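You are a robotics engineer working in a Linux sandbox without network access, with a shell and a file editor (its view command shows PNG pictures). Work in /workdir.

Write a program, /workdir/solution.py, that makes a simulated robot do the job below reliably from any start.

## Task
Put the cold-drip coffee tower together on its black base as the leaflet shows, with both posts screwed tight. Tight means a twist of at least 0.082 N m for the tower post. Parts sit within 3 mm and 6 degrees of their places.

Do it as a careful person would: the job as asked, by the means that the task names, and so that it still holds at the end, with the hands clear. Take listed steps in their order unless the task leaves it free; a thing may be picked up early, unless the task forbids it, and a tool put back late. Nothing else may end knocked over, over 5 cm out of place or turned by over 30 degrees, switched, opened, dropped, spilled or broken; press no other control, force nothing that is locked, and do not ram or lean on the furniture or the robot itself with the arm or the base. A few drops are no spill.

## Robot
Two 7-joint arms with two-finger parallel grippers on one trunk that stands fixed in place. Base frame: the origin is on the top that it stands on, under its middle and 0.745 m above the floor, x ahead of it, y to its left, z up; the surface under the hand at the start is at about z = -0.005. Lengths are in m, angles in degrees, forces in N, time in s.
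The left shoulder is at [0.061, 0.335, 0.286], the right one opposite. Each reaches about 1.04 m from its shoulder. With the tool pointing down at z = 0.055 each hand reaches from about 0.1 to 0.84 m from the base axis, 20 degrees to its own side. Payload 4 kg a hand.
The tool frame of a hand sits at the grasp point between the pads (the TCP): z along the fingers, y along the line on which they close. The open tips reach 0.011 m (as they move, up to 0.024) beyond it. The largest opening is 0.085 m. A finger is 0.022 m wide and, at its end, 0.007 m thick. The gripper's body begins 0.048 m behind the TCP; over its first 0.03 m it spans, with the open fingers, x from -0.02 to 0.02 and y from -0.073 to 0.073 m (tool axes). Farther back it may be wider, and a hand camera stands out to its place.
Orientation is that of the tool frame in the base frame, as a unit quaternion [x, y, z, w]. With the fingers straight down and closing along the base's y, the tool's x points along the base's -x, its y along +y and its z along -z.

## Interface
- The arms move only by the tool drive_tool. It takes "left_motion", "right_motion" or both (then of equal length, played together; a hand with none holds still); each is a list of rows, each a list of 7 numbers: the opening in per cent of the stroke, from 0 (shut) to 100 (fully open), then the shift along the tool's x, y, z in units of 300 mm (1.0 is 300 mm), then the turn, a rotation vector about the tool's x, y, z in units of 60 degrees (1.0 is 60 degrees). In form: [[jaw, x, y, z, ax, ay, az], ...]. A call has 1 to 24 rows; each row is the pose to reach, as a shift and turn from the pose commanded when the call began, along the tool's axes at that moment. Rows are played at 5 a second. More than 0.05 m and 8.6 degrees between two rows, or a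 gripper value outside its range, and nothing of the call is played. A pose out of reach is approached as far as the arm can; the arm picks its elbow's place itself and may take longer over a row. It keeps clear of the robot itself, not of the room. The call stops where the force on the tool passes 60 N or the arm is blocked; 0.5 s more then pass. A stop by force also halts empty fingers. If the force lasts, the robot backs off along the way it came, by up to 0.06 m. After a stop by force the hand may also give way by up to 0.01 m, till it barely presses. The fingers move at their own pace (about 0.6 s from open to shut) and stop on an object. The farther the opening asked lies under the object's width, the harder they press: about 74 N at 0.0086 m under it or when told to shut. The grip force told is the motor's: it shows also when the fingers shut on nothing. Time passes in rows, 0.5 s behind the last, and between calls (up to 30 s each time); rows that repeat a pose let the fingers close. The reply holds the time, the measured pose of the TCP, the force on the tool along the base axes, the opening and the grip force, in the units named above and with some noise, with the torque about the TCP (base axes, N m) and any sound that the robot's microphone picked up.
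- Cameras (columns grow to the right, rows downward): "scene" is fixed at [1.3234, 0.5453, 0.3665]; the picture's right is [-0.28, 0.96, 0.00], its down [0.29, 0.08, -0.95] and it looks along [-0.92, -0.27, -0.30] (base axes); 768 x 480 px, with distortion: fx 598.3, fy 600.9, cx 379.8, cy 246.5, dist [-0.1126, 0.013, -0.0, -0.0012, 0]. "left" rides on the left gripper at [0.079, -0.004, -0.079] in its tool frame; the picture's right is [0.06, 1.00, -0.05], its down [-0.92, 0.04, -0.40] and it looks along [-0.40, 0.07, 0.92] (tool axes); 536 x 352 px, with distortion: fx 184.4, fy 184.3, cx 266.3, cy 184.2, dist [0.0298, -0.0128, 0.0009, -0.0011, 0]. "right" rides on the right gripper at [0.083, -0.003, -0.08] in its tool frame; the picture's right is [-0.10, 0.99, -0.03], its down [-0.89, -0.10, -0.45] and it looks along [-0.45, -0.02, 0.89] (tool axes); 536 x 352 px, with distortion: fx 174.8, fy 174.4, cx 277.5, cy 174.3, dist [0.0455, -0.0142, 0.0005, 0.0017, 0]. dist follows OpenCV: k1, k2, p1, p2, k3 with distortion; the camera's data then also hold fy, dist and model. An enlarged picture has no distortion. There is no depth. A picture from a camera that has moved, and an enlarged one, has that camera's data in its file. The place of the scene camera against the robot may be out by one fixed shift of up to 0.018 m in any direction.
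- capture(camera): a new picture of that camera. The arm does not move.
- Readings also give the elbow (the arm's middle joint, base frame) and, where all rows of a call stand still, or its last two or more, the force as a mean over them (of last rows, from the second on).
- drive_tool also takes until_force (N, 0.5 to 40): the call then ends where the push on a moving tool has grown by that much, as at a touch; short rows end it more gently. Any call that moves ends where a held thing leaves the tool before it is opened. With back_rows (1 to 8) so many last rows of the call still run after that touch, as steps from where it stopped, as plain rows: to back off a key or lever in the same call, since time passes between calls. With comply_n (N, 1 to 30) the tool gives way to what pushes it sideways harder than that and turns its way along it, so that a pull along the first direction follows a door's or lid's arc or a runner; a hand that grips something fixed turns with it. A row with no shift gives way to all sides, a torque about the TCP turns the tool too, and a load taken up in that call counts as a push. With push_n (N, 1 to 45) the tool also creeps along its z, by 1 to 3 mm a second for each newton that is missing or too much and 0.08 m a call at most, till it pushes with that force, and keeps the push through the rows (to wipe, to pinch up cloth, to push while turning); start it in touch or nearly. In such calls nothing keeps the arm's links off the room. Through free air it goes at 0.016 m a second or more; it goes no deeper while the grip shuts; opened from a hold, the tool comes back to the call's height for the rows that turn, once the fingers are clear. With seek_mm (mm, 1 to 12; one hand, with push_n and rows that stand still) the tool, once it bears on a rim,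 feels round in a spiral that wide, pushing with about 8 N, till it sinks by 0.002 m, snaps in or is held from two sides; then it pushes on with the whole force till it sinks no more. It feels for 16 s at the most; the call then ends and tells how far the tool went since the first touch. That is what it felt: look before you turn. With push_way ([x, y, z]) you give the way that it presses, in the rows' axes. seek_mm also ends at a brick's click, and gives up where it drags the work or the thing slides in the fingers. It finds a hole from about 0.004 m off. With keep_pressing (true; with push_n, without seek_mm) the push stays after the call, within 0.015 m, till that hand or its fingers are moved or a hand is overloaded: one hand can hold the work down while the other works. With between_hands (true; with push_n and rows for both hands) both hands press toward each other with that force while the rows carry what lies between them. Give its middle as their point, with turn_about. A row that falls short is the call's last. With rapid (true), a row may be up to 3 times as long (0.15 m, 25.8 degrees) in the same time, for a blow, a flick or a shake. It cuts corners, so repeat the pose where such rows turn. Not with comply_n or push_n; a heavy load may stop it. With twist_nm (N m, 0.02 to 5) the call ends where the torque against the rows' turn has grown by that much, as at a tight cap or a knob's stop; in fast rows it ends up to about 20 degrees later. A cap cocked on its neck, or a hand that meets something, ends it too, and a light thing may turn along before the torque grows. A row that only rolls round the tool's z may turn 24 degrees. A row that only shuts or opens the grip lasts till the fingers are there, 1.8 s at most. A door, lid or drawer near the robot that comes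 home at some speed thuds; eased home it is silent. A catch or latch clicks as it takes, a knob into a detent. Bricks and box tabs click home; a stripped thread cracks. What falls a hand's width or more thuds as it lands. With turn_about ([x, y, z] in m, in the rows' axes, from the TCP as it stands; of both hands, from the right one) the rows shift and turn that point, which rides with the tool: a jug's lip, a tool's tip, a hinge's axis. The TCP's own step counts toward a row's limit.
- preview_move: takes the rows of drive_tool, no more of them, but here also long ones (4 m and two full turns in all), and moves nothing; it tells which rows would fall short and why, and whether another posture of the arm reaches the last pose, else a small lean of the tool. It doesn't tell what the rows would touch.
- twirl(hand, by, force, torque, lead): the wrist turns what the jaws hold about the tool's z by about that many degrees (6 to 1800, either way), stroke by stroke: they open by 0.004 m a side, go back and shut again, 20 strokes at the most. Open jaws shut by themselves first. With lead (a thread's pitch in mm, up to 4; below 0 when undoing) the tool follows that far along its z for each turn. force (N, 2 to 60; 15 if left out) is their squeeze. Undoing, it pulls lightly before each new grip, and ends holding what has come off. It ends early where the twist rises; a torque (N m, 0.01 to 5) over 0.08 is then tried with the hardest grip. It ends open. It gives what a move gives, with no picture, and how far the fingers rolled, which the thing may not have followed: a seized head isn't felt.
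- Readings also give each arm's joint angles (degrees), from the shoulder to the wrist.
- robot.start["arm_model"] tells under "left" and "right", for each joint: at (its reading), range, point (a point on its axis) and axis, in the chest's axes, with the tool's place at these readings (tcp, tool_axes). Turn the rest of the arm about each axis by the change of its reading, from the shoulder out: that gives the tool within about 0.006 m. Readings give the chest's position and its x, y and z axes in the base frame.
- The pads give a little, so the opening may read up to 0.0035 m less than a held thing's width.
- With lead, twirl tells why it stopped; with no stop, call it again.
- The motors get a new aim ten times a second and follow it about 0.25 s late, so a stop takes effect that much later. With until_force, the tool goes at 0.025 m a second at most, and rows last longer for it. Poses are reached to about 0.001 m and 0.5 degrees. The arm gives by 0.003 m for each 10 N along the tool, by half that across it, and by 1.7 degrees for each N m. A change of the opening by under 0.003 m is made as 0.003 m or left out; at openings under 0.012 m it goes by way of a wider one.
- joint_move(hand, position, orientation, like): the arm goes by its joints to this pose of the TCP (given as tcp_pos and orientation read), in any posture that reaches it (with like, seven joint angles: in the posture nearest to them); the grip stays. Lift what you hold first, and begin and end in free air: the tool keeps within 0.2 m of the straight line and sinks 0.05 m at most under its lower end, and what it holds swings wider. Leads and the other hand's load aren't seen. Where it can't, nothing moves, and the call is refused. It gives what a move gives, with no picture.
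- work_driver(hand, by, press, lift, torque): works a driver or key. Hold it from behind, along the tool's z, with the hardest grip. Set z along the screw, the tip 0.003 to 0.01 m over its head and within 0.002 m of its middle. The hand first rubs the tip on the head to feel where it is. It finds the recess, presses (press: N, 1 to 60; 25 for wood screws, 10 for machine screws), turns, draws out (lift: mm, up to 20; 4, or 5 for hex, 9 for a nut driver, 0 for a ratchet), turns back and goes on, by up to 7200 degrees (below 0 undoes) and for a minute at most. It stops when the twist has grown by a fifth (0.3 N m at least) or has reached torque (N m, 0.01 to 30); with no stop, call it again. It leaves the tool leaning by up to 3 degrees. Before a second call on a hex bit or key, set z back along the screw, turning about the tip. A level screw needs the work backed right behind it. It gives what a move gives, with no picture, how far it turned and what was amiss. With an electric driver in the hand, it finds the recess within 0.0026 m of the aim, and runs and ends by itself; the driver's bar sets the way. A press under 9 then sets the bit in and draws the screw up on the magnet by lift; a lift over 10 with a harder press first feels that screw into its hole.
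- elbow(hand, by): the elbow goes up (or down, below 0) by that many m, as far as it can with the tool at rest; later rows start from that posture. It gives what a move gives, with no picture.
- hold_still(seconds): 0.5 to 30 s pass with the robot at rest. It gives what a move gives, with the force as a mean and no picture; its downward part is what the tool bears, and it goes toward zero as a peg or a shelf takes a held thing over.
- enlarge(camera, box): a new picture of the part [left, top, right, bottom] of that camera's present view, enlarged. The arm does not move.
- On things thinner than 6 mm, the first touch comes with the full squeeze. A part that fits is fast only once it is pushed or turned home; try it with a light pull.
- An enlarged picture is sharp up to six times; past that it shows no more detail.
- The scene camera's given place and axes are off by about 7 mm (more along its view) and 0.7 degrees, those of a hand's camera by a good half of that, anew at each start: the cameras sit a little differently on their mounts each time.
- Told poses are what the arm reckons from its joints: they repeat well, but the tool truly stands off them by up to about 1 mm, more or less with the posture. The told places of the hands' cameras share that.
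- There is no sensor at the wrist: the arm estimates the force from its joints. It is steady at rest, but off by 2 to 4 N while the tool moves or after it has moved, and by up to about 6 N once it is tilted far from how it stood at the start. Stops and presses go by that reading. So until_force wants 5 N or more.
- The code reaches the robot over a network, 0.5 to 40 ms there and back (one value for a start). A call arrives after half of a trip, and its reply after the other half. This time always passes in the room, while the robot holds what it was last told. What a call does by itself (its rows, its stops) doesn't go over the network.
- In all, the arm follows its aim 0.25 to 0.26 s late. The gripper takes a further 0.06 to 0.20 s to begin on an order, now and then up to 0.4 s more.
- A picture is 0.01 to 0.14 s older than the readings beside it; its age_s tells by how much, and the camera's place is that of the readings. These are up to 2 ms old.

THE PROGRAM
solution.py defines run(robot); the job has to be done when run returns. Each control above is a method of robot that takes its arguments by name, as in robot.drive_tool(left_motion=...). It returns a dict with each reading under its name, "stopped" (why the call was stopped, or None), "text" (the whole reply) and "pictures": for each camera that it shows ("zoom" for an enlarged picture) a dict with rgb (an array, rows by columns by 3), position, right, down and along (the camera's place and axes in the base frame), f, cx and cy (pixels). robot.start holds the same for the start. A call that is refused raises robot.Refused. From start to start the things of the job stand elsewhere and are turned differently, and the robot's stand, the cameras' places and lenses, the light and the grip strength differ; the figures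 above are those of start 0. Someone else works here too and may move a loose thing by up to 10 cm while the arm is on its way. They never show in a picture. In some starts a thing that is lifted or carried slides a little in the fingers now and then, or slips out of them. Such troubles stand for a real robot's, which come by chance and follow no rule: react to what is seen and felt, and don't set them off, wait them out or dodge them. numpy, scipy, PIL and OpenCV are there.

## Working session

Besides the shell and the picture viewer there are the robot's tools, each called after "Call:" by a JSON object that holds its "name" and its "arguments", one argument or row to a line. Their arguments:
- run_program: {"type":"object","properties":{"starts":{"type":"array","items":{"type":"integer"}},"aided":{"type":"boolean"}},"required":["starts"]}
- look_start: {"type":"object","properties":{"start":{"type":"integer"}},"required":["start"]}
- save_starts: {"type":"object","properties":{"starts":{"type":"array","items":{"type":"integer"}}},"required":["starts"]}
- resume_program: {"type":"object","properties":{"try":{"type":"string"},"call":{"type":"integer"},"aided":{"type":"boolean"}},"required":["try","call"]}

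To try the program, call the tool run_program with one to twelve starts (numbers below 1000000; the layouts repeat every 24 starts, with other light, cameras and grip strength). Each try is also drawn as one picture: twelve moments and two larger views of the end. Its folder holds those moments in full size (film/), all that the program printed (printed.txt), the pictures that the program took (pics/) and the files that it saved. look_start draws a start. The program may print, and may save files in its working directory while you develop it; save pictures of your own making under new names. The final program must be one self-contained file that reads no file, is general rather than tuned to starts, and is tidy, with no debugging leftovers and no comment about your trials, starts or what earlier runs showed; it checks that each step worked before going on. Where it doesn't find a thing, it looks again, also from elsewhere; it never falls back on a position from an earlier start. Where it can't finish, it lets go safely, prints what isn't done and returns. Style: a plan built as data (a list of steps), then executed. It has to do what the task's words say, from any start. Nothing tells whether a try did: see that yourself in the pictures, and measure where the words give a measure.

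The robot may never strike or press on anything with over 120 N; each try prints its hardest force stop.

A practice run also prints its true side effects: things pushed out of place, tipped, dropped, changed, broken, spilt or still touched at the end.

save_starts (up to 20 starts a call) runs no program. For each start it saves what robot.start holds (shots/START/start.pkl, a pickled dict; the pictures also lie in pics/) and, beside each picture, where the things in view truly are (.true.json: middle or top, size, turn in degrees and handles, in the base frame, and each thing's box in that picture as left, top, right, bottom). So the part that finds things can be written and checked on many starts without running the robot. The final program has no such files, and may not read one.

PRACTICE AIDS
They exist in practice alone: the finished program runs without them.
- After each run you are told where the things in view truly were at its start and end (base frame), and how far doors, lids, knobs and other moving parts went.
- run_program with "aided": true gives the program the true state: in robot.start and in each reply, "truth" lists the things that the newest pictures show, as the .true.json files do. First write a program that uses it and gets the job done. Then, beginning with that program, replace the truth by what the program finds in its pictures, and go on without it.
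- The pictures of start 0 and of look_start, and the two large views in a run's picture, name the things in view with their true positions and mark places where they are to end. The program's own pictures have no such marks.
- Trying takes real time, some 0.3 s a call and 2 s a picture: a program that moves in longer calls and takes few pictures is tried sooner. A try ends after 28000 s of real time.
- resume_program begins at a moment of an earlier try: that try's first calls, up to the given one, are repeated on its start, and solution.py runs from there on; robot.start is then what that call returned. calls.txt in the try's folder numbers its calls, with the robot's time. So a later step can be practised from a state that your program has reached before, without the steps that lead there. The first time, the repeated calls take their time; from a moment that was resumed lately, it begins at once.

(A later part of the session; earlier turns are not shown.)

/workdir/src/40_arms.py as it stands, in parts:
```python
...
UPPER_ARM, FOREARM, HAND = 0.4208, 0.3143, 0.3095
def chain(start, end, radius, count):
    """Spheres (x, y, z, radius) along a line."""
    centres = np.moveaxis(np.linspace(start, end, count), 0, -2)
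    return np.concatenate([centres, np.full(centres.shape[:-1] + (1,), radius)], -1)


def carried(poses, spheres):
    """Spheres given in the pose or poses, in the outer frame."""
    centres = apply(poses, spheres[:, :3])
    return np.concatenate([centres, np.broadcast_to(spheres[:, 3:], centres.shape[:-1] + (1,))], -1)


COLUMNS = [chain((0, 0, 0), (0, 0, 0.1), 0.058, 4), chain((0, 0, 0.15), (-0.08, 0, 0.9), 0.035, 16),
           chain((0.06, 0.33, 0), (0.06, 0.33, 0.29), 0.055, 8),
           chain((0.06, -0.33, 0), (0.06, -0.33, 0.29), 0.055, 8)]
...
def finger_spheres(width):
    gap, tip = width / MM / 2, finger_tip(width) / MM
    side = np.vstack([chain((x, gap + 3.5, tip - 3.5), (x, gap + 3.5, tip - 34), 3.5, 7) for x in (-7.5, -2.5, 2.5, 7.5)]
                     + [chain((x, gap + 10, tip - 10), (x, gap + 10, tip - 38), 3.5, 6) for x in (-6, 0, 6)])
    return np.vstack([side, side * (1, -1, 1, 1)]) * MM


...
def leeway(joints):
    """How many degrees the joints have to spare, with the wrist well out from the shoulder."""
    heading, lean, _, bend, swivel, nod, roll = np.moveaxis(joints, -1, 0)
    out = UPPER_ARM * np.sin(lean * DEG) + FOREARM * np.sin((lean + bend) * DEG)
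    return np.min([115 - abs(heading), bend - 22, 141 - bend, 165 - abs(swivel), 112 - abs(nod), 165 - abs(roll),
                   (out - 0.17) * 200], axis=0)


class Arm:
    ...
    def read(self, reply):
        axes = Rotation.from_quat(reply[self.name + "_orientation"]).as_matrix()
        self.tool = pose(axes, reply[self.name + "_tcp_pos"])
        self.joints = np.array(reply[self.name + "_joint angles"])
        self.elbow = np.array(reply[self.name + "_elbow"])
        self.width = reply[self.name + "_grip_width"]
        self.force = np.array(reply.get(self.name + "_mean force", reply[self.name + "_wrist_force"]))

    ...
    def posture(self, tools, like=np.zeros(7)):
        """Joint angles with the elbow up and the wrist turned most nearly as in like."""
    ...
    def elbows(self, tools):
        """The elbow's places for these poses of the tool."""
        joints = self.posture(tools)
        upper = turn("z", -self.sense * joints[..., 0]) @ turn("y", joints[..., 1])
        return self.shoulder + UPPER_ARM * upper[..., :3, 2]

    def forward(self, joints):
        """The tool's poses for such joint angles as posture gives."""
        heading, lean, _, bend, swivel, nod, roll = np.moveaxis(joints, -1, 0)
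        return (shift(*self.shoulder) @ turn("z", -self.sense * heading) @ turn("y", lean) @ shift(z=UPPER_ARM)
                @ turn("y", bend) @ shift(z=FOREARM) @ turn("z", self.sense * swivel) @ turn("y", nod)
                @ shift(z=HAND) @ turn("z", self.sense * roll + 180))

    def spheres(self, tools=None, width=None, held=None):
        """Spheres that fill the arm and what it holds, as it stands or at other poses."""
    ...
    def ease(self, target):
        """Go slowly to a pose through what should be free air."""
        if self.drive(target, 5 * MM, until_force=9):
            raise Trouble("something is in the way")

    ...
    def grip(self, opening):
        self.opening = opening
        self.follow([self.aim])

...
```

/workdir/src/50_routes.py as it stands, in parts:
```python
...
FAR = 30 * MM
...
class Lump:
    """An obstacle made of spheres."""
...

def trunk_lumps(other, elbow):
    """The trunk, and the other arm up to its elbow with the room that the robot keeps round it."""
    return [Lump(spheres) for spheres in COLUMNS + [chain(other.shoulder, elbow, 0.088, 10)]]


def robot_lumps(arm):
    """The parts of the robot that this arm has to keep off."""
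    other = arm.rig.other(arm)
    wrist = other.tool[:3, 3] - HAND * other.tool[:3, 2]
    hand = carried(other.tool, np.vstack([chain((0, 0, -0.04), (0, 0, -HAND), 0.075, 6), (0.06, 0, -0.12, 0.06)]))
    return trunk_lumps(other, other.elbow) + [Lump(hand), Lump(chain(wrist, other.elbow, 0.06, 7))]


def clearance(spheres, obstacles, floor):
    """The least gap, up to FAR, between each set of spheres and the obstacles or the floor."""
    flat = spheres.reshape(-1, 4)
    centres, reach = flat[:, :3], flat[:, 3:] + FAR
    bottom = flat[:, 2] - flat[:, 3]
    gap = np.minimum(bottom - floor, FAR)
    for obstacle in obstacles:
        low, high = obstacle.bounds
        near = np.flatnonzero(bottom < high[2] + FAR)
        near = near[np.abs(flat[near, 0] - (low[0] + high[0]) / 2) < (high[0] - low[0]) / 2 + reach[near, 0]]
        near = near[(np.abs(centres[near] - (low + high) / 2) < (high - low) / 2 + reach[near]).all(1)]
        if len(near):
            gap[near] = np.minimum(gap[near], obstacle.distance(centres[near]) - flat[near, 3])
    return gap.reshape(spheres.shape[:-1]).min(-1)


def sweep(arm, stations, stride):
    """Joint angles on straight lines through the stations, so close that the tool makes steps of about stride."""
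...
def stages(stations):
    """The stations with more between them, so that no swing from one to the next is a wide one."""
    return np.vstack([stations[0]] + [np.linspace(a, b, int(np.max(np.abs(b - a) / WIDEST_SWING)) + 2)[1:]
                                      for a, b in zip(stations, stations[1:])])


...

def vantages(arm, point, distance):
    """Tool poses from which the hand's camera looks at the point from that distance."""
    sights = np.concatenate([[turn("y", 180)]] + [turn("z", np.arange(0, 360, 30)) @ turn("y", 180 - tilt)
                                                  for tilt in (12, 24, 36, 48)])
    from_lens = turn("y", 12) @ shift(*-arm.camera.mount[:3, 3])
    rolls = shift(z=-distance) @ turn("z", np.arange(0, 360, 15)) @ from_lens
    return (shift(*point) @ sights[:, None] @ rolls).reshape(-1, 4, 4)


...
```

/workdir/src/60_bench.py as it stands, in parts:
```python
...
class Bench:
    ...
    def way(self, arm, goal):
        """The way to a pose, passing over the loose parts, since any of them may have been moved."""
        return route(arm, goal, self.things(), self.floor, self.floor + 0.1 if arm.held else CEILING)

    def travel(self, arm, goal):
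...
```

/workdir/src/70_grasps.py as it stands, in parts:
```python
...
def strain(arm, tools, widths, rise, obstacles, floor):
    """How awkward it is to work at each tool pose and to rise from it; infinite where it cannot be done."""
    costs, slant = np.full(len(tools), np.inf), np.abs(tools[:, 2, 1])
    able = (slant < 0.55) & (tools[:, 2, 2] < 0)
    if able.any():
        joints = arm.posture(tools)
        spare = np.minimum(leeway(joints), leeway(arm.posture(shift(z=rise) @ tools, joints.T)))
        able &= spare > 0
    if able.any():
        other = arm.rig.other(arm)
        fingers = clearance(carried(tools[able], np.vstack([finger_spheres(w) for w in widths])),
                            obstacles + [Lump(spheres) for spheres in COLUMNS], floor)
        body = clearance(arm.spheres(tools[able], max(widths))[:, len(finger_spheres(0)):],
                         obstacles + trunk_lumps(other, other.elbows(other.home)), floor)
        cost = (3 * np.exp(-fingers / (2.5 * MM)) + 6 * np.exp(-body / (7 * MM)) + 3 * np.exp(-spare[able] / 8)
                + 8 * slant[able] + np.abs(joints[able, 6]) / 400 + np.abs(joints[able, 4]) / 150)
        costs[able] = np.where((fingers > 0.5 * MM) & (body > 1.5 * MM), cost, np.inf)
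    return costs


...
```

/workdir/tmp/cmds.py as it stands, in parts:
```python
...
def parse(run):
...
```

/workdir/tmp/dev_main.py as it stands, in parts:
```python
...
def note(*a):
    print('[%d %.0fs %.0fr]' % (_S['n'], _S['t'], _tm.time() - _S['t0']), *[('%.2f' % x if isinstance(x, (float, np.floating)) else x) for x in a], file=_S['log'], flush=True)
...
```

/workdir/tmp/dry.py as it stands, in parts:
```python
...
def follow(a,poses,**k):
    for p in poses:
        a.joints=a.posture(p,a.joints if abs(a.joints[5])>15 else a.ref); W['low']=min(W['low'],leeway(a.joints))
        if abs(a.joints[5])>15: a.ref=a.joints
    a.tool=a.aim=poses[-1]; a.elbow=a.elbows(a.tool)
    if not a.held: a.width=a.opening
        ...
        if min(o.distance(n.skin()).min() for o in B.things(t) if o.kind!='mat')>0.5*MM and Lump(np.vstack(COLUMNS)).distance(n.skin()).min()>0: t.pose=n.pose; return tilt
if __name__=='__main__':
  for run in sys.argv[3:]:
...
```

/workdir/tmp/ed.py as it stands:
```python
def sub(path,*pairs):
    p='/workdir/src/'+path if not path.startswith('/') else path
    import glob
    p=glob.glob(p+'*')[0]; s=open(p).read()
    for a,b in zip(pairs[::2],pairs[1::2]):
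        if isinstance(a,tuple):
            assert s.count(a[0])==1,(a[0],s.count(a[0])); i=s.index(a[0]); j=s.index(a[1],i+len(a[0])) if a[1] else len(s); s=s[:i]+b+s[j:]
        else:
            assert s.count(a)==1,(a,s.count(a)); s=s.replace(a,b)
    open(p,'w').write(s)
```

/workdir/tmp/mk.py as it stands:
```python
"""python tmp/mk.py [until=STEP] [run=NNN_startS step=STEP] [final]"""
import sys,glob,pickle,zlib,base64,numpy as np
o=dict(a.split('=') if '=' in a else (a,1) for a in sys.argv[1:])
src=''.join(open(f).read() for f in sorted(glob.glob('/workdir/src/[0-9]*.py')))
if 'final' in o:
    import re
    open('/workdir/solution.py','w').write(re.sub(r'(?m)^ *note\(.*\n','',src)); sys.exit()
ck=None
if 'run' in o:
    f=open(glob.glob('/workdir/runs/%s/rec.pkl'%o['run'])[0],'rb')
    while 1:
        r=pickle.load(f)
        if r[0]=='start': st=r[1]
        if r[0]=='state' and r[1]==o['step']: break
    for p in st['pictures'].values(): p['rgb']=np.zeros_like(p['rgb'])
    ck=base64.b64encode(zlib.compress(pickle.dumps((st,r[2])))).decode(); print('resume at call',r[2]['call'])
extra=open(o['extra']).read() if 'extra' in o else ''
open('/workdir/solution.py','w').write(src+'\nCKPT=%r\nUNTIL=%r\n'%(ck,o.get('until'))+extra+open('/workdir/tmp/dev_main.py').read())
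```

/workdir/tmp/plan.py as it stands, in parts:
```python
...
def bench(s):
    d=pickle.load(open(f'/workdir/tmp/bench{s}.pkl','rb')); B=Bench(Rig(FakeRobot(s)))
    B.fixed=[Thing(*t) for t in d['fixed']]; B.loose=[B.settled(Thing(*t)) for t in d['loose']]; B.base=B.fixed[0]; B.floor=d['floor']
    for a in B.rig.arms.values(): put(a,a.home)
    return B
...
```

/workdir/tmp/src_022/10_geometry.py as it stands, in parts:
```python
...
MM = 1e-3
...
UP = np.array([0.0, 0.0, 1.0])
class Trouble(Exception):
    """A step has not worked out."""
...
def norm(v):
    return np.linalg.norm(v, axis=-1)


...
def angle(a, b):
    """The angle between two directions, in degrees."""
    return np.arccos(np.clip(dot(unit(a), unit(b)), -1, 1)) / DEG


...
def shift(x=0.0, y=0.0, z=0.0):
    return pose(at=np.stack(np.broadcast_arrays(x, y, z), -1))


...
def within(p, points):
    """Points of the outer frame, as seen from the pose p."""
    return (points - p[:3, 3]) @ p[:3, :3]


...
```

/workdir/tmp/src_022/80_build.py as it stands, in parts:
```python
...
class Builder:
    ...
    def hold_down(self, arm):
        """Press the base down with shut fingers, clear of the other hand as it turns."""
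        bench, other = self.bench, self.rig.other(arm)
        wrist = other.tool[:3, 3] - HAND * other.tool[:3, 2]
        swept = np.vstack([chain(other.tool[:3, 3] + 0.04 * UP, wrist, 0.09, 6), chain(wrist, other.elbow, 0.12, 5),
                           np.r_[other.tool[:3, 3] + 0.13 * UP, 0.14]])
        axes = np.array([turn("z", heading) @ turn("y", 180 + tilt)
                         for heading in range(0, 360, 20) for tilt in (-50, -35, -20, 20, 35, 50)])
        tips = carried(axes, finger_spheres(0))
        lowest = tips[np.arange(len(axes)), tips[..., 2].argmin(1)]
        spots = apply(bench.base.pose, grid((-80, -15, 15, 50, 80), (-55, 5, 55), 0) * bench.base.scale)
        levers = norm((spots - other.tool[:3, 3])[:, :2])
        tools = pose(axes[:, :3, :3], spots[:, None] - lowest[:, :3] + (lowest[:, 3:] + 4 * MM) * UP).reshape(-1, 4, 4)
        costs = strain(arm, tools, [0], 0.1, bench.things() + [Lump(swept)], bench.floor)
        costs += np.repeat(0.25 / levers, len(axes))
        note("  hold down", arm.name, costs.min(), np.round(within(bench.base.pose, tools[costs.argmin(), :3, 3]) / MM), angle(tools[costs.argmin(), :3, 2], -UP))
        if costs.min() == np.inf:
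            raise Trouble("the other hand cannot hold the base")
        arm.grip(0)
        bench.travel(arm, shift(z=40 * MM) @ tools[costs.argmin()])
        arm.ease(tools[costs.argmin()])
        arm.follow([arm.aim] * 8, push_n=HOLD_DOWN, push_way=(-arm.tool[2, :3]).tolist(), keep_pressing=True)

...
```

```bash
cd /workdir/tmp && cat > d2.py <<'E'
import dry,lib,sys,runpy
from dry import *
r0=lib.route
def route(arm,goal,obs,floor,cruise):
    r=r0(arm,goal,obs,floor,cruise)
    if not r:
        import traceback
        print([f.name for f in traceback.extract_stack()[3:]],arm.name,bool(arm.held),'joints',np.round(arm.joints))
        for end,like in((arm.tool,arm.joints),(goal,arm.posture(goal))):
            T=shift(z=np.arange(0,0.4,0.04))@end; J=arm.posture(T,like)
            print(np.round(np.c_[T[:,2,3]/MM,J,leeway(J),clearance(arm.spheres(T,arm.width if arm.held else arm.opening,arm.held),obs+robot_lumps(arm),floor)/MM]).astype(int).T)
        sys.exit()
    return r
lib.route=route
exec(open('dry.py').read().split("if __name__=='__main__':")[1].replace('\n  ','\n'))
E
for r in 018_start0 021_start12 022_start19; do python d2.py plain 0 $r; done
```

```text
['pick', 'reach', 'travel', 'way', 'route'] right False joints [-54.   6.   0.  83.  -0.  91.  -6.]
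[[400 440 480 520 560 600 640 680 720 760]
 [-54 -54 -54 -54 -54 -54 -54 -54 -54 -54]
 [  6   6   8  10  13  20  28  27  26  25]
 [  0   0   0   0   0   0   0   0   0   0]
 [ 83  75  66  56  43  24   0   0   0   0]
 [  0   0   0   0   0   0   0   0   0   0]
 [ 91  98 106 114 124 136 152 153 154 155]
 [ -6  -6  -6  -6  -6  -6  -6  -6  -6  -6]
 [ 21  14   6  -2 -12 -24 -40 -41 -42 -43]
 [ 30  30  30  30  30  30  30  30  30  30]]
[[ 90 130 170 210 250 290 330 370 410 450]
 [ 85  85  85  85  85  85  85  85  85  85]
 [ 39  34  29  25  21  18  16  14  13  12]
 [  0   0   0   0   0   0   0   0   0   0]
 [115 113 112 109 105 101  97  92  86  79]
 [-34 -55 -98  45  29  21  16  13  12  10]
 [-14 -10  -8  11  17  23  30  37  44  51]
 [ 23  45  88 -55 -37 -29 -24 -21 -18 -17]
 [ 26  28  29  30  30  30  30  30  30  30]
 [  6   6   6  -3 -16 -13 -12 -10  -8  -8]]
['place', 'travel', 'way', 'route'] right True joints [78. 44.  0. 76.  0. 60.  1.]
[[120 160 200 240 280 320 360 400 440 480]
 [ 78  78  78  78  78  78  78  78  78  78]
 [ 44  41  39  38  37  36  37  39  44  48]
 [  0   0   0   0   0   0   0   0   0   0]
 [ 76  74  70  65  60  53  45  33  14   0]
 [  0   0   0   0   0   0   0   0   0   0]
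 [ 60  65  71  77  84  91  99 108 121 132]
 [  1   1   1   1   1   1   1   1   1   1]
 [ 37  37  37  35  28  21  13   4  -9 -22]
 [  6   6   6   5   4   3   2   3   4   5]]
[[341 381 421 461 501 541 581 621 661 701]
 [ 40  40  40  40  40  40  40  40  40  40]
 [ 25  25  26  28  33  41  39  37  36  34]
 [  0   0   0   0   0   0   0   0   0   0]
 [ 68  61  52  40  24   0   0   0   0   0]
 [  0   0   0   0   0   0   0   0   0   0]
 [ 87  94 102 111 123 139 141 143 144 146]
 [-42 -42 -42 -42 -42 -42 -42 -42 -42 -42]
 [ 25  18  10   1 -11 -27 -29 -31 -32 -34]
 [ 30  30  30  30  30  30  30  30  30  30]]
['hold_down', 'travel', 'way', 'route'] left False joints [-54.   6.   0.  83.  -0.  91.  -6.]
[[400 440 480 520 560 600 640 680 720 760]
 [-54 -54 -54 -54 -54 -54 -54 -54 -54 -54]
 [  6   6   8  10  13  20  28  27  26  25]
 [  0   0   0   0   0   0   0   0   0   0]
 [ 83  75  66  56  43  24   0   0   0   0]
 [  0   0   0   0   0   0   0   0   0   0]
 [ 91  98 106 114 124 136 152 153 154 155]
 [ -6  -6  -6  -6  -6  -6  -6  -6  -6  -6]
 [ 21  14   6  -2 -12 -24 -40 -41 -42 -43]
 [ 30  30  30  30  30  30  30  30  30  30]]
[[ 98 138 178 218 258 298 338 378 418 458]
 [ 72  72  72  72  72  72  72  72  72  72]
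 [ 45  41  38  35  32  30  29  28  28  28]
 [  0   0   0   0   0   0   0   0   0   0]
 [ 93  91  89  86  83  78  73  67  60  52]
 [ 37  35  34  33  33  32  32  32  33  35]
 [ 63  67  72  76  82  87  92  98 104 111]
 [ 45  48  52  55  58  62  65  69  73  77]
 [ 43  43  40  36  30  25  20  14   8   1]
 [  6   6   9   9   5  -8 -19 -28 -36 -29]]
```

```bash
cd /workdir/tmp && cat > e2.py <<'E'
from ed import sub
sub('50_',
('def trunk_lumps','def clearance'),
'''def trunk(other, elbow):
    """Sets of spheres for the trunk, and for the other arm up to its elbow with the room that the robot keeps."""
    return COLUMNS + [chain(other.shoulder, elbow, 0.088, 10)]


def robot_lumps(arm, slack=0.0):
    """The parts of the robot that this arm has to keep off, made smaller by slack."""
    other = arm.rig.other(arm)
    wrist = other.tool[:3, 3] - HAND * other.tool[:3, 2]
    hand = carried(other.tool, np.vstack([chain((0, 0, -0.04), (0, 0, -HAND), 0.075, 6), (0.06, 0, -0.12, 0.06)]))
    return [Lump(spheres - (0, 0, 0, slack))
            for spheres in trunk(other, other.elbow) + [hand, chain(wrist, other.elbow, 0.06, 7)]]


''',
('def route(','def vantages'),
'''def headroom(arm, tools, obstacles, level):
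    """The arm's least gap to the obstacles and over the level, at each pose of the tool."""
    return clearance(arm.spheres(tools, arm.width if arm.held else arm.opening, arm.held), obstacles, level)


def rises(arm, start, like, obstacles, floor, deepest):
    """Poses straight over the start that can be reached from it; at first, things may overlap the arm so deep."""
    tools = shift(z=np.arange(0, 0.4, 0.01)) @ start
    gap, spare = headroom(arm, tools, obstacles, floor), leeway(arm.posture(tools, like))
    least = np.clip(np.maximum.accumulate(gap) - MM, -deepest, MM)
    tools = tools[np.cumprod((gap >= least) & (spare >= min(spare[0] - 1, -3))) > 0]
    return np.concatenate([tools[:-1:3], tools[-1:]])


def route(arm, goal, things, floor, cruise):
    """Joint angles, if any, that lead from over the tool to over the goal; above the cruise level, if possible."""
    detours = np.random.default_rng(0).normal(size=(25, 7)) * (16, 10, 0, 22, 15, 18, 35)
    for level, margin, slack in ((cruise, 0.02, 0), (cruise, 0.02, 0.018), (floor, 0.02, 0.01), (floor, 0.009, 0.009)):
        obstacles, ends, options = things + robot_lumps(arm, slack), [], []
        for end, like, deepest in ((arm.tool, arm.joints, FAR), (goal, arm.posture(goal), MM)):
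            tools = rises(arm, end, like, things + robot_lumps(arm), floor, deepest)
            tools = tools[headroom(arm, tools, obstacles, level) > margin]
            ends.append(zip(tools[:, 2, 3], arm.posture(tools, like)))
        for (a, first), (b, last) in itertools.product(*ends):
            options += [(a + b, [first, last])]
            options += [(a + b + 0.004 * norm(detour), [first, (first + last) / 2 + detour, last]) for detour in detours]
        for _, stations in sorted(options, key=lambda option: option[0])[:900]:
            joints = sweep(arm, stations, 14 * MM)
            tools, spare = arm.forward(joints), leeway(joints)
            if spare.min() >= min(spare[0], spare[-1], 0) - 1 \\
                    and all(headroom(arm, some, obstacles, level).min() > margin for some in (tools[::4], tools)):
                return list(stages(stations))
    return []


''')
sub('70_','obstacles + trunk_lumps(other, other.elbows(other.home)), floor)','obstacles + [Lump(spheres) for spheres in trunk(other, other.elbows(other.home))], floor)')
sub('80_','costs += np.repeat(0.25 / levers, len(axes))','costs += np.repeat(0.25 / levers, len(axes)) + self.attempt * bench.chance.random(len(tools))')
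E
python e2.py; cat > sets.sh <<'E'
A="018_start0 018_start1 018_start10 018_start18 018_start2 018_start20 018_start3 018_start5 021_start12 021_start13"; Bq="021_start14 021_start15 021_start16 022_start17 022_start19 022_start22 022_start6 022_start7 022_start9"
(python dry.py $1 $2 $A > o0 2>&1 &  python dry.py $1 $2 $Bq > o1 2>&1; wait); cat o0 o1
E
bash sets.sh plain 0
```

```text
018_start0 11s swings 93 232s 
   cup leeway -22
018_start1 15s swings 63 150s
018_start10 15s swings 80 196s
018_start18 14s swings 69 167s
018_start2 14s swings 64 167s
018_start20 14s swings 75 182s
018_start3 14s swings 63 148s
018_start5 15s swings 80 212s
021_start12 14s swings 76 191s
021_start13 14s swings 77 189s
021_start14 15s swings 73 199s
021_start15 19s swings 80 210s
021_start16 14s swings 79 195s
022_start17 14s swings 87 228s
022_start19 21s swings 90 232s 
   tighten second post : there is no free way for the arm 
   tighten second post : there is no free way for the arm 
   tighten second post : there is no free way for the arm  FAILED
022_start22 15s swings 79 197s
022_start6 12s swings 67 144s
022_start7 14s swings 71 177s
022_start9 15s swings 81 191s 
   put cup : there is no free way for the arm
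```

```bash
cd /workdir/tmp && python - <<'E'
from ed import sub
sub('/workdir/tmp/d2.py',"        sys.exit()","""            for i,o in enumerate(obs+robot_lumps(arm)):
                g=headroom(arm,T,[o],-1)
                if g.min()<12*MM: print('   ',getattr(o,'kind',i-len(obs)),np.round(g/MM))
        print('other',arm.rig.other(arm).tool[:3,3],np.round(arm.rig.other(arm).joints)); sys.exit()""")
E
for r in 022_start9 022_start19; do python d2.py plain 0 $r; done
```

```text
['place', 'travel', 'way', 'route'] right True joints [ 74.  48.   0.  70. -17.  59. -97.]
[[ 122  162  202  242  282  322  362  402  442  482]
 [  74   74   74   74   74   74   74   74   74   74]
 [  48   46   44   42   41   41   42   46   52   50]
 [   0    0    0    0    0    0    0    0    0    0]
 [  70   67   63   58   52   45   36   21    0    0]
 [ -17  -16  -15  -15  -15  -14  -15  -15  -17  -18]
 [  59   65   70   76   82   90   98  108  122  125]
 [ -97  -99 -100 -102 -104 -106 -108 -111 -115 -116]
 [  41   41   41   36   30   22   14   -1  -22  -22]
 [  -2  -14  -14  -16  -17  -18  -18  -17  -15  -15]]
    4 [ -2. -14. -14. -16. -17. -18. -18. -17. -15. -15.]
[[343 383 423 463 503 543 583 623 663 703]
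 [ 33  33  33  33  33  33  33  33  33  33]
 [ 28  28  29  32  38  43  41  39  37  36]
 [  0   0   0   0   0   0   0   0   0   0]
 [ 64  57  48  36  16   0   0   0   0   0]
 [-14 -15 -15 -16 -19 -22 -23 -24 -25 -26]
 [ 92  99 107 116 129 139 141 143 144 146]
 [-74 -75 -78 -80 -85 -91 -92 -93 -94 -95]
 [ 20  13   5  -4 -17 -27 -29 -31 -32 -34]
 [ 30  30  30  30  30  30  30  30  30  30]]
other [0.27 0.62 0.4 ] [-54.   6.   0.  83.  -0.  91.  -6.]
['hold_down', 'travel', 'way', 'route'] left False joints [-54.   6.   0.  83.  -0.  91.  -6.]
[[400 440 480 520 560 600 640 680 720 760]
 [-54 -54 -54 -54 -54 -54 -54 -54 -54 -54]
 [  6   6   8  10  13  20  28  27  26  25]
 [  0   0   0   0   0   0   0   0   0   0]
 [ 83  75  66  56  43  24   0   0   0   0]
 [  0   0   0   0   0   0   0   0   0   0]
 [ 91  98 106 114 124 136 152 153 154 155]
 [ -6  -6  -6  -6  -6  -6  -6  -6  -6  -6]
 [ 21  14   6  -2 -12 -24 -40 -41 -42 -43]
 [ 30  30  30  30  30  30  30  30  30  30]]
[[ 98 138 178 218 258 298 338 378 418 458]
 [ 72  72  72  72  72  72  72  72  72  72]
 [ 45  41  38  35  32  30  29  28  28  28]
 [  0   0   0   0   0   0   0   0   0   0]
 [ 93  91  89  86  83  78  73  67  60  52]
 [ 37  35  34  33  33  32  32  32  33  35]
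 [ 63  67  72  76  82  87  92  98 104 111]
 [ 45  48  52  55  58  62  65  69  73  77]
 [ 43  43  40  36  30  25  20  14   8   1]
 [  6   6   9   9   5  -8 -19 -28 -36 -29]]
    post [ 6.  6.  9.  9.  9. 12. 30. 30. 30. 30.]
    4 [ 30.  30.  30.  18.   5.  -8. -19. -28. -36. -29.]
    6 [ 30.  30.  30.  30.  30.  17.  -5. -21. -22. -11.]
other [ 0.47 -0.13  0.25] [26. 23.  0. 89. -0. 69.  2.]
```

```bash
cd /workdir/tmp && cat > e3.py <<'E'
from ed import sub
sub('70_',('def strain(','def easiest_seat'),
'''def strain(arm, tools, widths, rise, obstacles, floor):
    """How awkward it is to work at each tool pose and to rise from it; infinite where it cannot be done."""
    costs, slant, raised = np.full(len(tools), np.inf), np.abs(tools[:, 2, 1]), shift(z=rise) @ tools
    able = (slant < 0.55) & (tools[:, 2, 2] < 0)
    if able.any():
        joints = arm.posture(tools)
        spare = np.minimum(leeway(joints), leeway(arm.posture(raised, joints.T)))
        able &= spare > 0
    if able.any():
        other, skip = arm.rig.other(arm), len(finger_spheres(0))
        lumps = [Lump(spheres) for spheres in trunk(other, other.elbows(other.home))]
        fingers = clearance(carried(tools[able], np.vstack([finger_spheres(width) for width in widths])),
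                            obstacles + lumps[:len(COLUMNS)], floor)
        body = np.minimum(clearance(arm.spheres(tools[able], max(widths))[:, skip:], obstacles + lumps, floor),
                          clearance(arm.spheres(raised[able], max(widths))[:, skip:], lumps, floor))
        cost = (3 * np.exp(-fingers / (2.5 * MM)) + 6 * np.exp(-body / (7 * MM)) + 3 * np.exp(-spare[able] / 8)
                + 8 * slant[able] + np.abs(joints[able, 6]) / 400 + np.abs(joints[able, 4]) / 150)
        costs[able] = np.where((fingers > 0.5 * MM) & (body > 1.5 * MM), cost, np.inf)
    return costs


''')
sub('80_',('        costs += np.repeat(0.25','        arm.follow([arm.aim] * 8'),
'''        costs += np.repeat(0.25 / levers, len(axes))
        arm.grip(0)
        tool = next((tools[k] for k in np.argsort(costs)[:30]
                     if costs[k] < np.inf and bench.way(arm, shift(z=40 * MM) @ tools[k])), None)
        if tool is None:
            raise Trouble("the other hand cannot hold the base")
        note("  hold down", arm.name, costs.min(), np.round(within(bench.base.pose, tool[:3, 3]) / MM), angle(tool[:3, 2], -UP))
        bench.travel(arm, shift(z=40 * MM) @ tool)
        arm.ease(tool)
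''')
E
python e3.py; bash sets.sh plain 0
```

```text
018_start0 12s swings 90 229s 
   cup leeway -22
018_start1 18s swings 64 154s
018_start10 18s swings 80 194s
018_start18 16s swings 69 160s
018_start2 18s swings 64 166s
018_start20 19s swings 75 182s
018_start3 18s swings 63 148s
018_start5 19s swings 80 212s
021_start12 19s swings 76 188s
021_start13 20s swings 77 189s
021_start14 17s swings 72 196s
021_start15 22s swings 80 210s
021_start16 16s swings 80 209s
022_start17 17s swings 87 228s
022_start19 24s swings 85 216s
022_start22 20s swings 77 196s
022_start6 16s swings 68 154s
022_start7 19s swings 71 177s
022_start9 20s swings 74 172s
```

```bash
cd /workdir/tmp && timeout 570 bash sets.sh lying 1 || (cat o0 o1; pkill -f dry.py)
```

```text
018_start0 97s swings 155 409s 
   tamper leeway -30 
   carafe leeway -21 
   put dark shelf tilt 0 at [347.  12.]: there is no way to take it 
   put dark shelf tilt 0 at [347.  12.]: there is no way to take it 
   put dark shelf tilt 0 at [347.  12.]: there is no way to take it  FAILED
018_start1 127s swings 154 450s
018_start10 118s swings 156 427s 
   second post leeway -6 
   tamper leeway -13
018_start18 84s swings 161 432s 
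   tamper leeway -6
021_start14 112s swings 150 428s
021_start15 142s swings 159 439s 
   carafe tilt 180 at [-357.  -23.]: 2 asides
021_start16 107s swings 144 406s 
   put first knob tilt 0.0 at [-161. -234.]: there is no way to take it 
   put first knob tilt 0.0 at [-161. -234.]: there is no way to take it 
   put first knob tilt 0.0 at [-161. -234.]: there is no way to take it  FAILED
022_start17 89s swings 143 384s
```

```bash
cd /workdir && pkill -f dry.py; python tmp/mk.py && python -c "import ast;ast.parse(open('solution.py').read())"
```

```text
(no output)
```

Call:
{"name": "run_program", "arguments": {
  "starts": [8,11,19,21,22,23],
  "aided": true
}}

```text
start 8: the program ran to its end; ended at 2110 s after 1637 calls; force stops 0; side effects: none; picture: runs/023_start8/film.png
truly, at the start (base frame, m): cork pad middle [0.612, 0.055, 0.008], turned 41.0 degrees; coffee tamper middle [0.698, -0.014, 0.023], turned 97.0 degrees; small carafe middle [0.249, 0.296, 0.037], turned 111.0 degrees; funnel top middle [0.508, 0.15, 0.014], turned 166.0 degrees; dark tower shelf middle [0.603, -0.227, 0.02], turned -75.0 degrees; pale tower shelf middle [0.675, -0.163, 0.02], turned -63.0 degrees; brewing cup middle [0.153, 0.14, 0.036], turned -75.0 degrees; filter basket middle [0.377, 0.092, 0.029], turned 94.0 degrees; water spreader middle [0.316, 0.188, 0.013], turned -87.0 degrees; post knob middle [0.328, -0.099, 0.017], turned 150.0 degrees; post knob middle [0.523, -0.385, 0.009], turned -92.0 degrees; drip valve middle [0.195, 0.213, 0.028], turned 147.0 degrees; water flask middle [0.441, 0.181, 0.045], turned -93.0 degrees; flask lid middle [0.248, 0.016, 0.019], turned 31.0 degrees; tower post middle [0.47, -0.237, 0.125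], turned 32.0 degrees; tower post middle [0.533, -0.335, 0.125], turned -15.0 degrees
truly, at the end (base frame, m): cork pad middle [0.546, 0.036, 0.011], turned -91.0 degrees; coffee tamper middle [0.698, -0.014, 0.023], turned 97.0 degrees; small carafe middle [0.249, 0.295, 0.037], turned 111.0 degrees; funnel top middle [0.509, 0.149, 0.014], turned 166.0 degrees; dark tower shelf middle [0.604, -0.228, 0.02], turned -75.0 degrees; pale tower shelf middle [0.676, -0.164, 0.02], turned -63.0 degrees; brewing cup middle [0.154, 0.139, 0.036], turned -75.0 degrees; filter basket middle [0.377, 0.091, 0.029], turned 94.0 degrees; water spreader middle [0.316, 0.187, 0.013], turned -87.0 degrees; post knob middle [0.329, -0.1, 0.017], turned 150.0 degrees; post knob middle [0.523, -0.385, 0.009], turned -92.0 degrees; drip valve middle [0.196, 0.212, 0.028], turned 147.0 degrees; water flask middle [0.442, 0.18, 0.045], turned -93.0 degrees; flask lid middle [0.424, -0.07, 0.038], turned -19.0 degrees; tower post middle [0.382, -0.023, 0.144], turned -110.0 degrees; tower post middle [0.46, -0.119, 0.144], turned -145.0 degrees
Could not put the cork pad: it does not sit as it should.
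Could not put the cork pad: it is not where it was.
Could not put the cork pad: there is no way to take it.
Could not put the cork pad: there is no way to take it.
Could not put the cork pad: there is no way to take it.
Could not put the cork pad: there is no way to take it.
Could not put the cork pad: there is no way to take it.
Could not put the cork pad: there is no way to take it.
Stopped, as there is no way to take it. Not done: put the cork pad, put the tamper, put the carafe, put the funnel, put the dark shelf, put the cup, put the basket, put the spreader, put the pale shelf, put the valve, put the first knob, put the second knob, put the flask, put the lid.
calls 1637 sim 2110s real 3438s

start 11: the program ran to its end; ended at 1550 s after 1179 calls; force stops 0; side effects: none; picture: runs/023_start11/film.png
truly, at the start (base frame, m): cork pad middle [0.355, 0.113, 0.013], turned 84.0 degrees; coffee tamper middle [0.227, 0.02, 0.032], turned 83.0 degrees; small carafe middle [0.509, 0.087, 0.038], turned 106.0 degrees; funnel top middle [0.319, 0.313, 0.015], turned 132.0 degrees; dark tower shelf middle [0.716, -0.082, 0.021], turned -34.0 degrees; pale tower shelf middle [0.629, -0.18, 0.021], turned 118.0 degrees; brewing cup middle [0.364, 0.241, 0.037], turned 90.0 degrees; filter basket middle [0.279, 0.117, 0.03], turned -107.0 degrees; water spreader middle [0.634, 0.024, 0.015], turned 103.0 degrees; post knob middle [0.442, 0.226, 0.019], turned -31.0 degrees; post knob middle [0.675, -0.309, 0.019], turned 30.0 degrees; drip valve middle [0.206, 0.192, 0.03], turned 158.0 degrees; water flask middle [0.13, 0.084, 0.037], turned -32.0 degrees; flask lid middle [0.246, 0.315, 0.021], turned 109.0 degrees; tower post middle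 [0.52, -0.215, 0.126], turned -42.0 degrees; tower post middle [0.58, -0.275, 0.126], turned 143.0 degrees
truly, at the end (base frame, m): cork pad middle [0.431, -0.047, 0.031], turned 82.0 degrees; coffee tamper middle [0.434, 0.036, 0.051], turned 63.0 degrees; small carafe middle [0.431, -0.046, 0.07], turned 75.0 degrees; funnel top middle [0.431, -0.046, 0.103], turned 91.0 degrees; dark tower shelf middle [0.43, -0.046, 0.136], turned -45.0 degrees; pale tower shelf middle [0.431, -0.046, 0.244], turned -45.0 degrees; brewing cup middle [0.431, -0.046, 0.156], turned 19.0 degrees; filter basket middle [0.431, -0.046, 0.174], turned -78.0 degrees; water spreader middle [0.431, -0.045, 0.199], turned 47.0 degrees; post knob middle [0.473, -0.09, 0.26], turned -51.0 degrees; post knob middle [0.387, -0.002, 0.26], turned 71.0 degrees; drip valve middle [0.431, -0.046, 0.243], turned 43.0 degrees; water flask middle [0.431, -0.046, 0.29], turned -82.0 degrees; flask lid middle [0.431, -0.045, 0.337], turned 67.0 degrees; tower post middle [0.387, -0.002, 0.145], turned 123.0 degrees; tower post middle [0.474, -0.09, 0.145], turned -55.0 degrees
Could not put the dark shelf: it has slipped out of the fingers.
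Could not put the pale shelf: it has slipped out of the fingers.
Could not put the valve: it is not where it was.
The tower is built.
calls 1179 sim 1550s real 2183s

start 19: the program ran to its end; ended at 1413 s after 1002 calls; force stops 0; side effects: none; picture: runs/023_start19/film.png
truly, at the start (base frame, m): cork pad middle [0.637, -0.007, 0.016], turned 29.0 degrees; coffee tamper middle [0.585, 0.032, 0.036], turned -68.0 degrees; small carafe middle [0.287, 0.037, 0.042], turned 63.0 degrees; funnel top middle [0.398, 0.298, 0.019], turned 72.0 degrees; dark tower shelf middle [0.635, -0.241, 0.024], turned 148.0 degrees; pale tower shelf middle [0.713, -0.163, 0.024], turned 116.0 degrees; brewing cup middle [0.167, 0.194, 0.041], turned 16.0 degrees; filter basket middle [0.379, 0.063, 0.034], turned -41.0 degrees; water spreader middle [0.303, 0.162, 0.018], turned 77.0 degrees; post knob middle [0.306, -0.075, 0.022], turned -144.0 degrees; post knob middle [0.607, -0.071, 0.022], turned -87.0 degrees; drip valve middle [0.228, 0.249, 0.029], turned -125.0 degrees; water flask middle [0.301, 0.36, 0.051], turned 45.0 degrees; flask lid middle [0.51, 0.066, 0.024], turned 171.0 degrees; tower post middle [0.505, -0.243, 0.135], turned -47.0 degrees; tower post middle [0.559, -0.34, 0.135], turned 91.0 degrees
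truly, at the end (base frame, m): cork pad middle [0.43, -0.08, 0.035], turned 49.0 degrees; coffee tamper middle [0.444, 0.006, 0.056], turned -29.0 degrees; small carafe middle [0.431, -0.079, 0.076], turned 18.0 degrees; funnel top middle [0.431, -0.08, 0.111], turned -27.0 degrees; dark tower shelf middle [0.43, -0.08, 0.146], turned 129.0 degrees; pale tower shelf middle [0.43, -0.08, 0.26], turned 128.0 degrees; brewing cup middle [0.43, -0.08, 0.167], turned -55.0 degrees; filter basket middle [0.43, -0.08, 0.186], turned -11.0 degrees; water spreader middle [0.43, -0.08, 0.213], turned 78.0 degrees; post knob middle [0.471, -0.131, 0.278], turned 86.0 degrees; post knob middle [0.39, -0.029, 0.278], turned -74.0 degrees; drip valve middle [0.43, -0.08, 0.259], turned -139.0 degrees; water flask middle [0.43, -0.079, 0.309], turned 10.0 degrees; flask lid middle [0.43, -0.079, 0.359], turned 170.0 degrees; tower post middle [0.39, -0.029, 0.155], turned 58.0 degrees; tower post middle [0.471, -0.132, 0.155], turned -167.0 degrees
Could not put the cup: it is not where it was.
The tower is built.
calls 1002 sim 1413s real 2251s

start 21: the program ran to its end; ended at 1632 s after 1220 calls; force stops 0; side effects: none; picture: runs/023_start21/film.png
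truly, at the start (base frame, m): cork pad middle [0.586, 0.107, 0.014], turned -107.0 degrees; coffee tamper middle [0.523, 0.148, 0.034], turned -110.0 degrees; small carafe middle [0.224, 0.024, 0.04], turned 10.0 degrees; funnel top middle [0.327, 0.15, 0.017], turned -81.0 degrees; dark tower shelf middle [0.633, -0.109, 0.023], turned -45.0 degrees; pale tower shelf middle [0.685, -0.028, 0.023], turned -35.0 degrees; brewing cup middle [0.18, 0.34, 0.039], turned 25.0 degrees; filter basket middle [0.282, 0.228, 0.032], turned -94.0 degrees; water spreader middle [0.412, 0.221, 0.016], turned 10.0 degrees; post knob middle [0.52, -0.052, 0.02], turned -153.0 degrees; post knob middle [0.617, -0.198, 0.02], turned 118.0 degrees; drip valve middle [0.214, 0.273, 0.031], turned -168.0 degrees; water flask middle [0.29, 0.339, 0.048], turned -71.0 degrees; flask lid middle [0.101, 0.151, 0.022], turned -153.0 degrees; tower post middle [0.513, -0.15, 0.13], turned -31.0 degrees; tower post middle [0.577, -0.23, 0.13], turned -148.0 degrees
truly, at the end (base frame, m): cork pad middle [0.398, -0.015, 0.033], turned 175.0 degrees; coffee tamper middle [0.391, 0.07, 0.053], turned -86.0 degrees; small carafe middle [0.398, -0.016, 0.072], turned -72.0 degrees; funnel top middle [0.397, -0.015, 0.106], turned -82.0 degrees; dark tower shelf middle [0.398, -0.015, 0.14], turned -39.0 degrees; pale tower shelf middle [0.397, -0.015, 0.25], turned -38.0 degrees; brewing cup middle [0.398, -0.015, 0.16], turned 45.0 degrees; filter basket middle [0.398, -0.014, 0.178], turned -175.0 degrees; water spreader middle [0.398, -0.014, 0.204], turned -47.0 degrees; post knob middle [0.446, -0.054, 0.267], turned -15.0 degrees; post knob middle [0.348, 0.025, 0.267], turned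 138.0 degrees; drip valve middle [0.398, -0.015, 0.249], turned 161.0 degrees; water flask middle [0.398, -0.015, 0.297], turned -100.0 degrees; flask lid middle [0.398, -0.014, 0.345], turned 166.0 degrees; tower post middle [0.348, 0.024, 0.149], turned -45.0 degrees; tower post middle [0.446, -0.054, 0.149], turned -171.0 degrees
Could not put the carafe: it has slipped out of the fingers.
Could not put the carafe: it is not where it was.
Could not put the pale shelf: it has slipped out of the fingers.
Could not look over the bench: the arm does not reach there.
The tower is built.
calls 1220 sim 1632s real 2404s

start 22: the program ran to its end; ended at 1593 s after 1276 calls; force stops 0; side effects: none; picture: runs/023_start22/film.png
truly, at the start (base frame, m): cork pad middle [0.279, 0.078, 0.007], turned 124.0 degrees; coffee tamper middle [0.609, 0.134, 0.019], turned -19.0 degrees; small carafe middle [0.137, 0.066, 0.028], turned 143.0 degrees; funnel top middle [0.454, 0.198, 0.01], turned 53.0 degrees; dark tower shelf middle [0.649, -0.162, 0.016], turned 129.0 degrees; pale tower shelf middle [0.734, -0.087, 0.016], turned 130.0 degrees; brewing cup middle [0.325, 0.226, 0.032], turned 126.0 degrees; filter basket middle [0.372, 0.273, 0.025], turned -47.0 degrees; water spreader middle [0.323, 0.344, 0.009], turned -162.0 degrees; post knob middle [0.658, -0.284, 0.013], turned 176.0 degrees; post knob middle [0.492, -0.152, 0.013], turned 95.0 degrees; drip valve middle [0.201, 0.294, 0.024], turned 139.0 degrees; water flask middle [0.176, 0.152, 0.041], turned -86.0 degrees; flask lid middle [0.361, 0.13, 0.015], turned -163.0 degrees; tower post middle [0.502, -0.187, 0.122], turned 56.0 degrees; tower post middle [0.594, -0.252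, 0.122], turned 28.0 degrees
truly, at the end (base frame, m): cork pad middle [0.43, -0.023, 0.026], turned 51.0 degrees; coffee tamper middle [0.43, 0.06, 0.046], turned -1.0 degrees; small carafe middle [0.434, -0.019, 0.065], turned 109.0 degrees; funnel top middle [0.435, -0.018, 0.099], turned -9.0 degrees; dark tower shelf middle [0.429, -0.024, 0.133], turned -43.0 degrees; pale tower shelf middle [0.735, -0.088, 0.016], turned 130.0 degrees; brewing cup middle [0.326, 0.225, 0.032], turned 126.0 degrees; filter basket middle [0.373, 0.271, 0.025], turned -47.0 degrees; water spreader middle [0.324, 0.343, 0.009], turned -162.0 degrees; post knob middle [0.659, -0.286, 0.013], turned 176.0 degrees; post knob middle [0.493, -0.153, 0.013], turned 95.0 degrees; drip valve middle [0.202, 0.293, 0.024], turned 139.0 degrees; water flask middle [0.177, 0.15, 0.041], turned -86.0 degrees; flask lid middle [0.362, 0.129, 0.015], turned -163.0 degrees; tower post middle [0.383, 0.019, 0.142], turned -156.0 degrees; tower post middle [0.475, -0.067, 0.142], turned 172.0 degrees
Could not put the dark shelf: it has slipped out of the fingers.
Could not put the cork pad: there is no way to take it.
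Could not put the cork pad: there is no free way for the arm.
Could not put the cork pad: it is not to be seen.
Could not put the cork pad: it is not to be seen.
Could not put the cork pad: it is not to be seen.
Could not put the cork pad: it is not to be seen.
Could not put the cork pad: it is not to be seen.
Could not put the cork pad: it is not to be seen.
Stopped, as it is not to be seen. Not done: put the cork pad, put the carafe, put the funnel, put the dark shelf, put the cup, put the basket, put the spreader, put the pale shelf, put the valve, put the first knob, put the second knob, put the flask, put the lid.
calls 1276 sim 1593s real 3740s

start 23: the program ran to its end; ended at 1309 s after 953 calls; force stops 0; side effects: none; picture: runs/023_start23/film.png
truly, at the start (base frame, m): cork pad middle [0.278, 0.182, 0.015], turned -160.0 degrees; coffee tamper middle [0.533, 0.082, 0.035], turned -13.0 degrees; small carafe middle [0.179, 0.112, 0.041], turned -172.0 degrees; funnel top middle [0.611, 0.059, 0.017], turned -40.0 degrees; dark tower shelf middle [0.678, -0.111, 0.023], turned -26.0 degrees; pale tower shelf middle [0.744, -0.042, 0.023], turned 144.0 degrees; brewing cup middle [0.352, 0.217, 0.04], turned -169.0 degrees; filter basket middle [0.316, 0.083, 0.033], turned 73.0 degrees; water spreader middle [0.471, 0.26, 0.012], turned -94.0 degrees; post knob middle [0.502, -0.207, 0.021], turned 158.0 degrees; post knob middle [0.627, -0.175, 0.021], turned -44.0 degrees; drip valve middle [0.256, 0.394, 0.032], turned -103.0 degrees; water flask middle [0.164, 0.289, 0.049], turned 70.0 degrees; flask lid middle [0.563, 0.163, 0.023], turned -110.0 degrees; tower post middle [0.551, -0.184, 0.133], turned -120.0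 degrees; tower post middle [0.621, -0.266, 0.133], turned 79.0 degrees
truly, at the end (base frame, m): cork pad middle [0.437, -0.016, 0.034], turned -126.0 degrees; coffee tamper middle [0.432, 0.07, 0.055], turned 34.0 degrees; small carafe middle [0.437, -0.016, 0.074], turned 134.0 degrees; funnel top middle [0.438, -0.015, 0.109], turned -50.0 degrees; dark tower shelf middle [0.438, -0.016, 0.144], turned -39.0 degrees; pale tower shelf middle [0.438, -0.016, 0.256], turned 141.0 degrees; brewing cup middle [0.438, -0.015, 0.164], turned 132.0 degrees; filter basket middle [0.439, -0.015, 0.183], turned 78.0 degrees; water spreader middle [0.439, -0.015, 0.209], turned 173.0 degrees; post knob middle [0.388, 0.025, 0.273], turned -168.0 degrees; post knob middle [0.487, -0.057, 0.273], turned -64.0 degrees; drip valve middle [0.437, -0.016, 0.255], turned -143.0 degrees; water flask middle [0.437, -0.016, 0.304], turned -100.0 degrees; flask lid middle [0.437, -0.016, 0.353], turned -110.0 degrees; tower post middle [0.388, 0.025, 0.152], turned -155.0 degrees; tower post middle [0.488, -0.057, 0.152], turned 35.0 degrees
Could not put the basket: it is not where it was.
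The tower is built.
calls 953 sim 1309s real 2025s
```

```bash
cd /workdir && grep -E "found|scale|WRONG|TROUBLE|sight|cork" runs/023_start8/log.txt | cut -c1-150 | head -60
```

```text
[107 91s 278r] found pale shelf 1.17 [ 675. -163.   21.] 0.33
[107 91s 279r] found dark shelf 1.07 [ 603. -227.   20.] 0.14
[107 91s 286r] found post 1.04 [ 470. -238.  125.] 0.12
[107 91s 287r] found spreader 1.03 [316. 188.  14.] 1.40
[107 91s 288r] found tamper 1.03 [698. -14.  23.] 0.16
[107 91s 289r] found flask 1.03 [441. 180.  45.] 0.18
[107 91s 290r] found funnel 1.02 [508. 150.  15.] 0.58
[107 91s 297r] found post 1.08 [ 533. -335.  125.] 0.06
[107 91s 298r] found cork pad 1.00 [248.  16.  10.] 2.40
[107 91s 298r] found cup 1.00 [153. 140.  36.] 0.17
[107 91s 299r] found knob 1.00 [328. -99.  18.] 1.12
[107 91s 300r] found valve 1.00 [195. 213.  28.] 0.73
[107 91s 300r] found carafe 0.99 [249. 295.  37.] 0.27
[107 91s 301r] found basket 0.98 [377.  92.  30.] 0.40
[107 91s 302r] found knob 0.97 [ 523. -386.    9.] 2.80
[107 91s 404r] scale 94.11
[213 192s 496r] found pale shelf 1.14 [ 675. -163.   20.] 0.25
[213 192s 497r] found basket 1.08 [377.  92.  29.] 0.22
[213 192s 497r] found dark shelf 1.05 [ 603. -227.   20.] 0.12
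[213 192s 499r] found post 1.03 [ 470. -238.  125.] 0.11
[213 192s 501r] found post 1.03 [ 533. -335.  125.] 0.04
[213 192s 501r] found carafe 1.00 [248. 296.  37.] 0.23
[213 192s 502r] found valve 1.00 [195. 213.  28.] 0.60
[213 192s 502r] found tamper 0.99 [699. -14.  23.] 0.24
[213 192s 502r] found knob 0.99 [ 523. -386.    9.] 1.77
[213 192s 502r] found knob 0.97 [328. -99.  18.] 1.06
[213 192s 502r] found cup 0.97 [153. 140.  36.] 0.37
[213 192s 503r] found funnel 0.97 [508. 150.  14.] 0.65
[213 192s 503r] found spreader 0.96 [316. 188.  13.] 1.36
[213 192s 503r] found flask 0.95 [441. 181.  45.] 0.23
[213 192s 504r] found cork pad 0.91 [248.  17.  10.] 2.91
[213 192s 588r] WRONG cork pad [0.612, 0.055, 0.008] 12 (array([248.,  17.,  10.]), 0)
[213 192s 588r] WRONG lid [0.248, 0.016, 0.019] 0 None
[218 229s 608r]   sight 0.82 1.00 1.17 [-0.2 -0.1 -0.1]
[221 233s 611r]   sight 0.78 0.99 1.12 [-0.2 -0.1 -0. ]
[249 259s 645r]   sight 0.77 1.00 1.10 [ 0.8  0.3 -0. ]
[252 263s 648r]   sight 0.69 1.00 0.97 [ 0.2  0.4 -0.3]
[278 419s 993r]   sight 0.80 0.96 1.14 [-0.1 -1.  -0.2]
[281 423s 996r]   sight 0.78 0.97 1.11 [-2.4  0.5  0. ]
[314 455s 1033r]   sight 0.76 1.00 1.08 [ 1.1 -0.  -0.1]
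[317 460s 1036r]   sight 0.67 1.00 0.95 [ 0.2  0.3 -0.4]
[338 600s 1339r] cork pad right 0 -0.00 5.10
[343 612s 1347r]   sight 0.52 1.00 0.32 [ 1.9 -1.5  0.5]
[346 614s 1348r]   sight 0.46 1.00 0.24 [-0.1  0.2  0.1]
[381 655s 1409r]   sits cork pad 0.55 0.57 1.64 [ 2.8  0.7 -0.7 -0.1  0.5  0. ] [ 3.   0.7 -0.6 -0.1  0.4  0. ]
[381 655s 1409r] TROUBLE put the cork pad it does not sit as it should
[491 738s 1488r] found pale shelf 1.11 [ 676. -164.   21.] 0.15
[491 738s 1488r] found spreader 1.05 [316. 187.  14.] 1.48
[491 738s 1488r] found dark shelf 1.04 [ 604. -228.   20.] 0.12
[491 738s 1489r] found knob 1.02 [ 329. -100.   18.] 1.42
[491 738s 1489r] found funnel 1.01 [509. 149.  14.] 0.53
[491 738s 1489r] found tamper 1.01 [698. -14.  23.] 0.26
[491 738s 1489r] found valve 1.00 [196. 212.  28.] 0.65
[491 738s 1490r] found flask 0.99 [442. 179.  45.] 0.12
[491 738s 1490r] found carafe 0.99 [249. 295.  37.] 0.19
[491 738s 1490r] found cup 0.97 [154. 139.  36.] 0.33
[491 738s 1490r] found knob 0.95 [ 523. -386.   10.] 2.92
[491 738s 1491r] found basket 0.88 [378.  91.  29.] 0.39
[491 738s 1495r] found cork pad 0.95 [613.  55.   9.] 11.09
[491 738s 1502r] found lid 0.79 [424. -70.  38.] 0.44
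```

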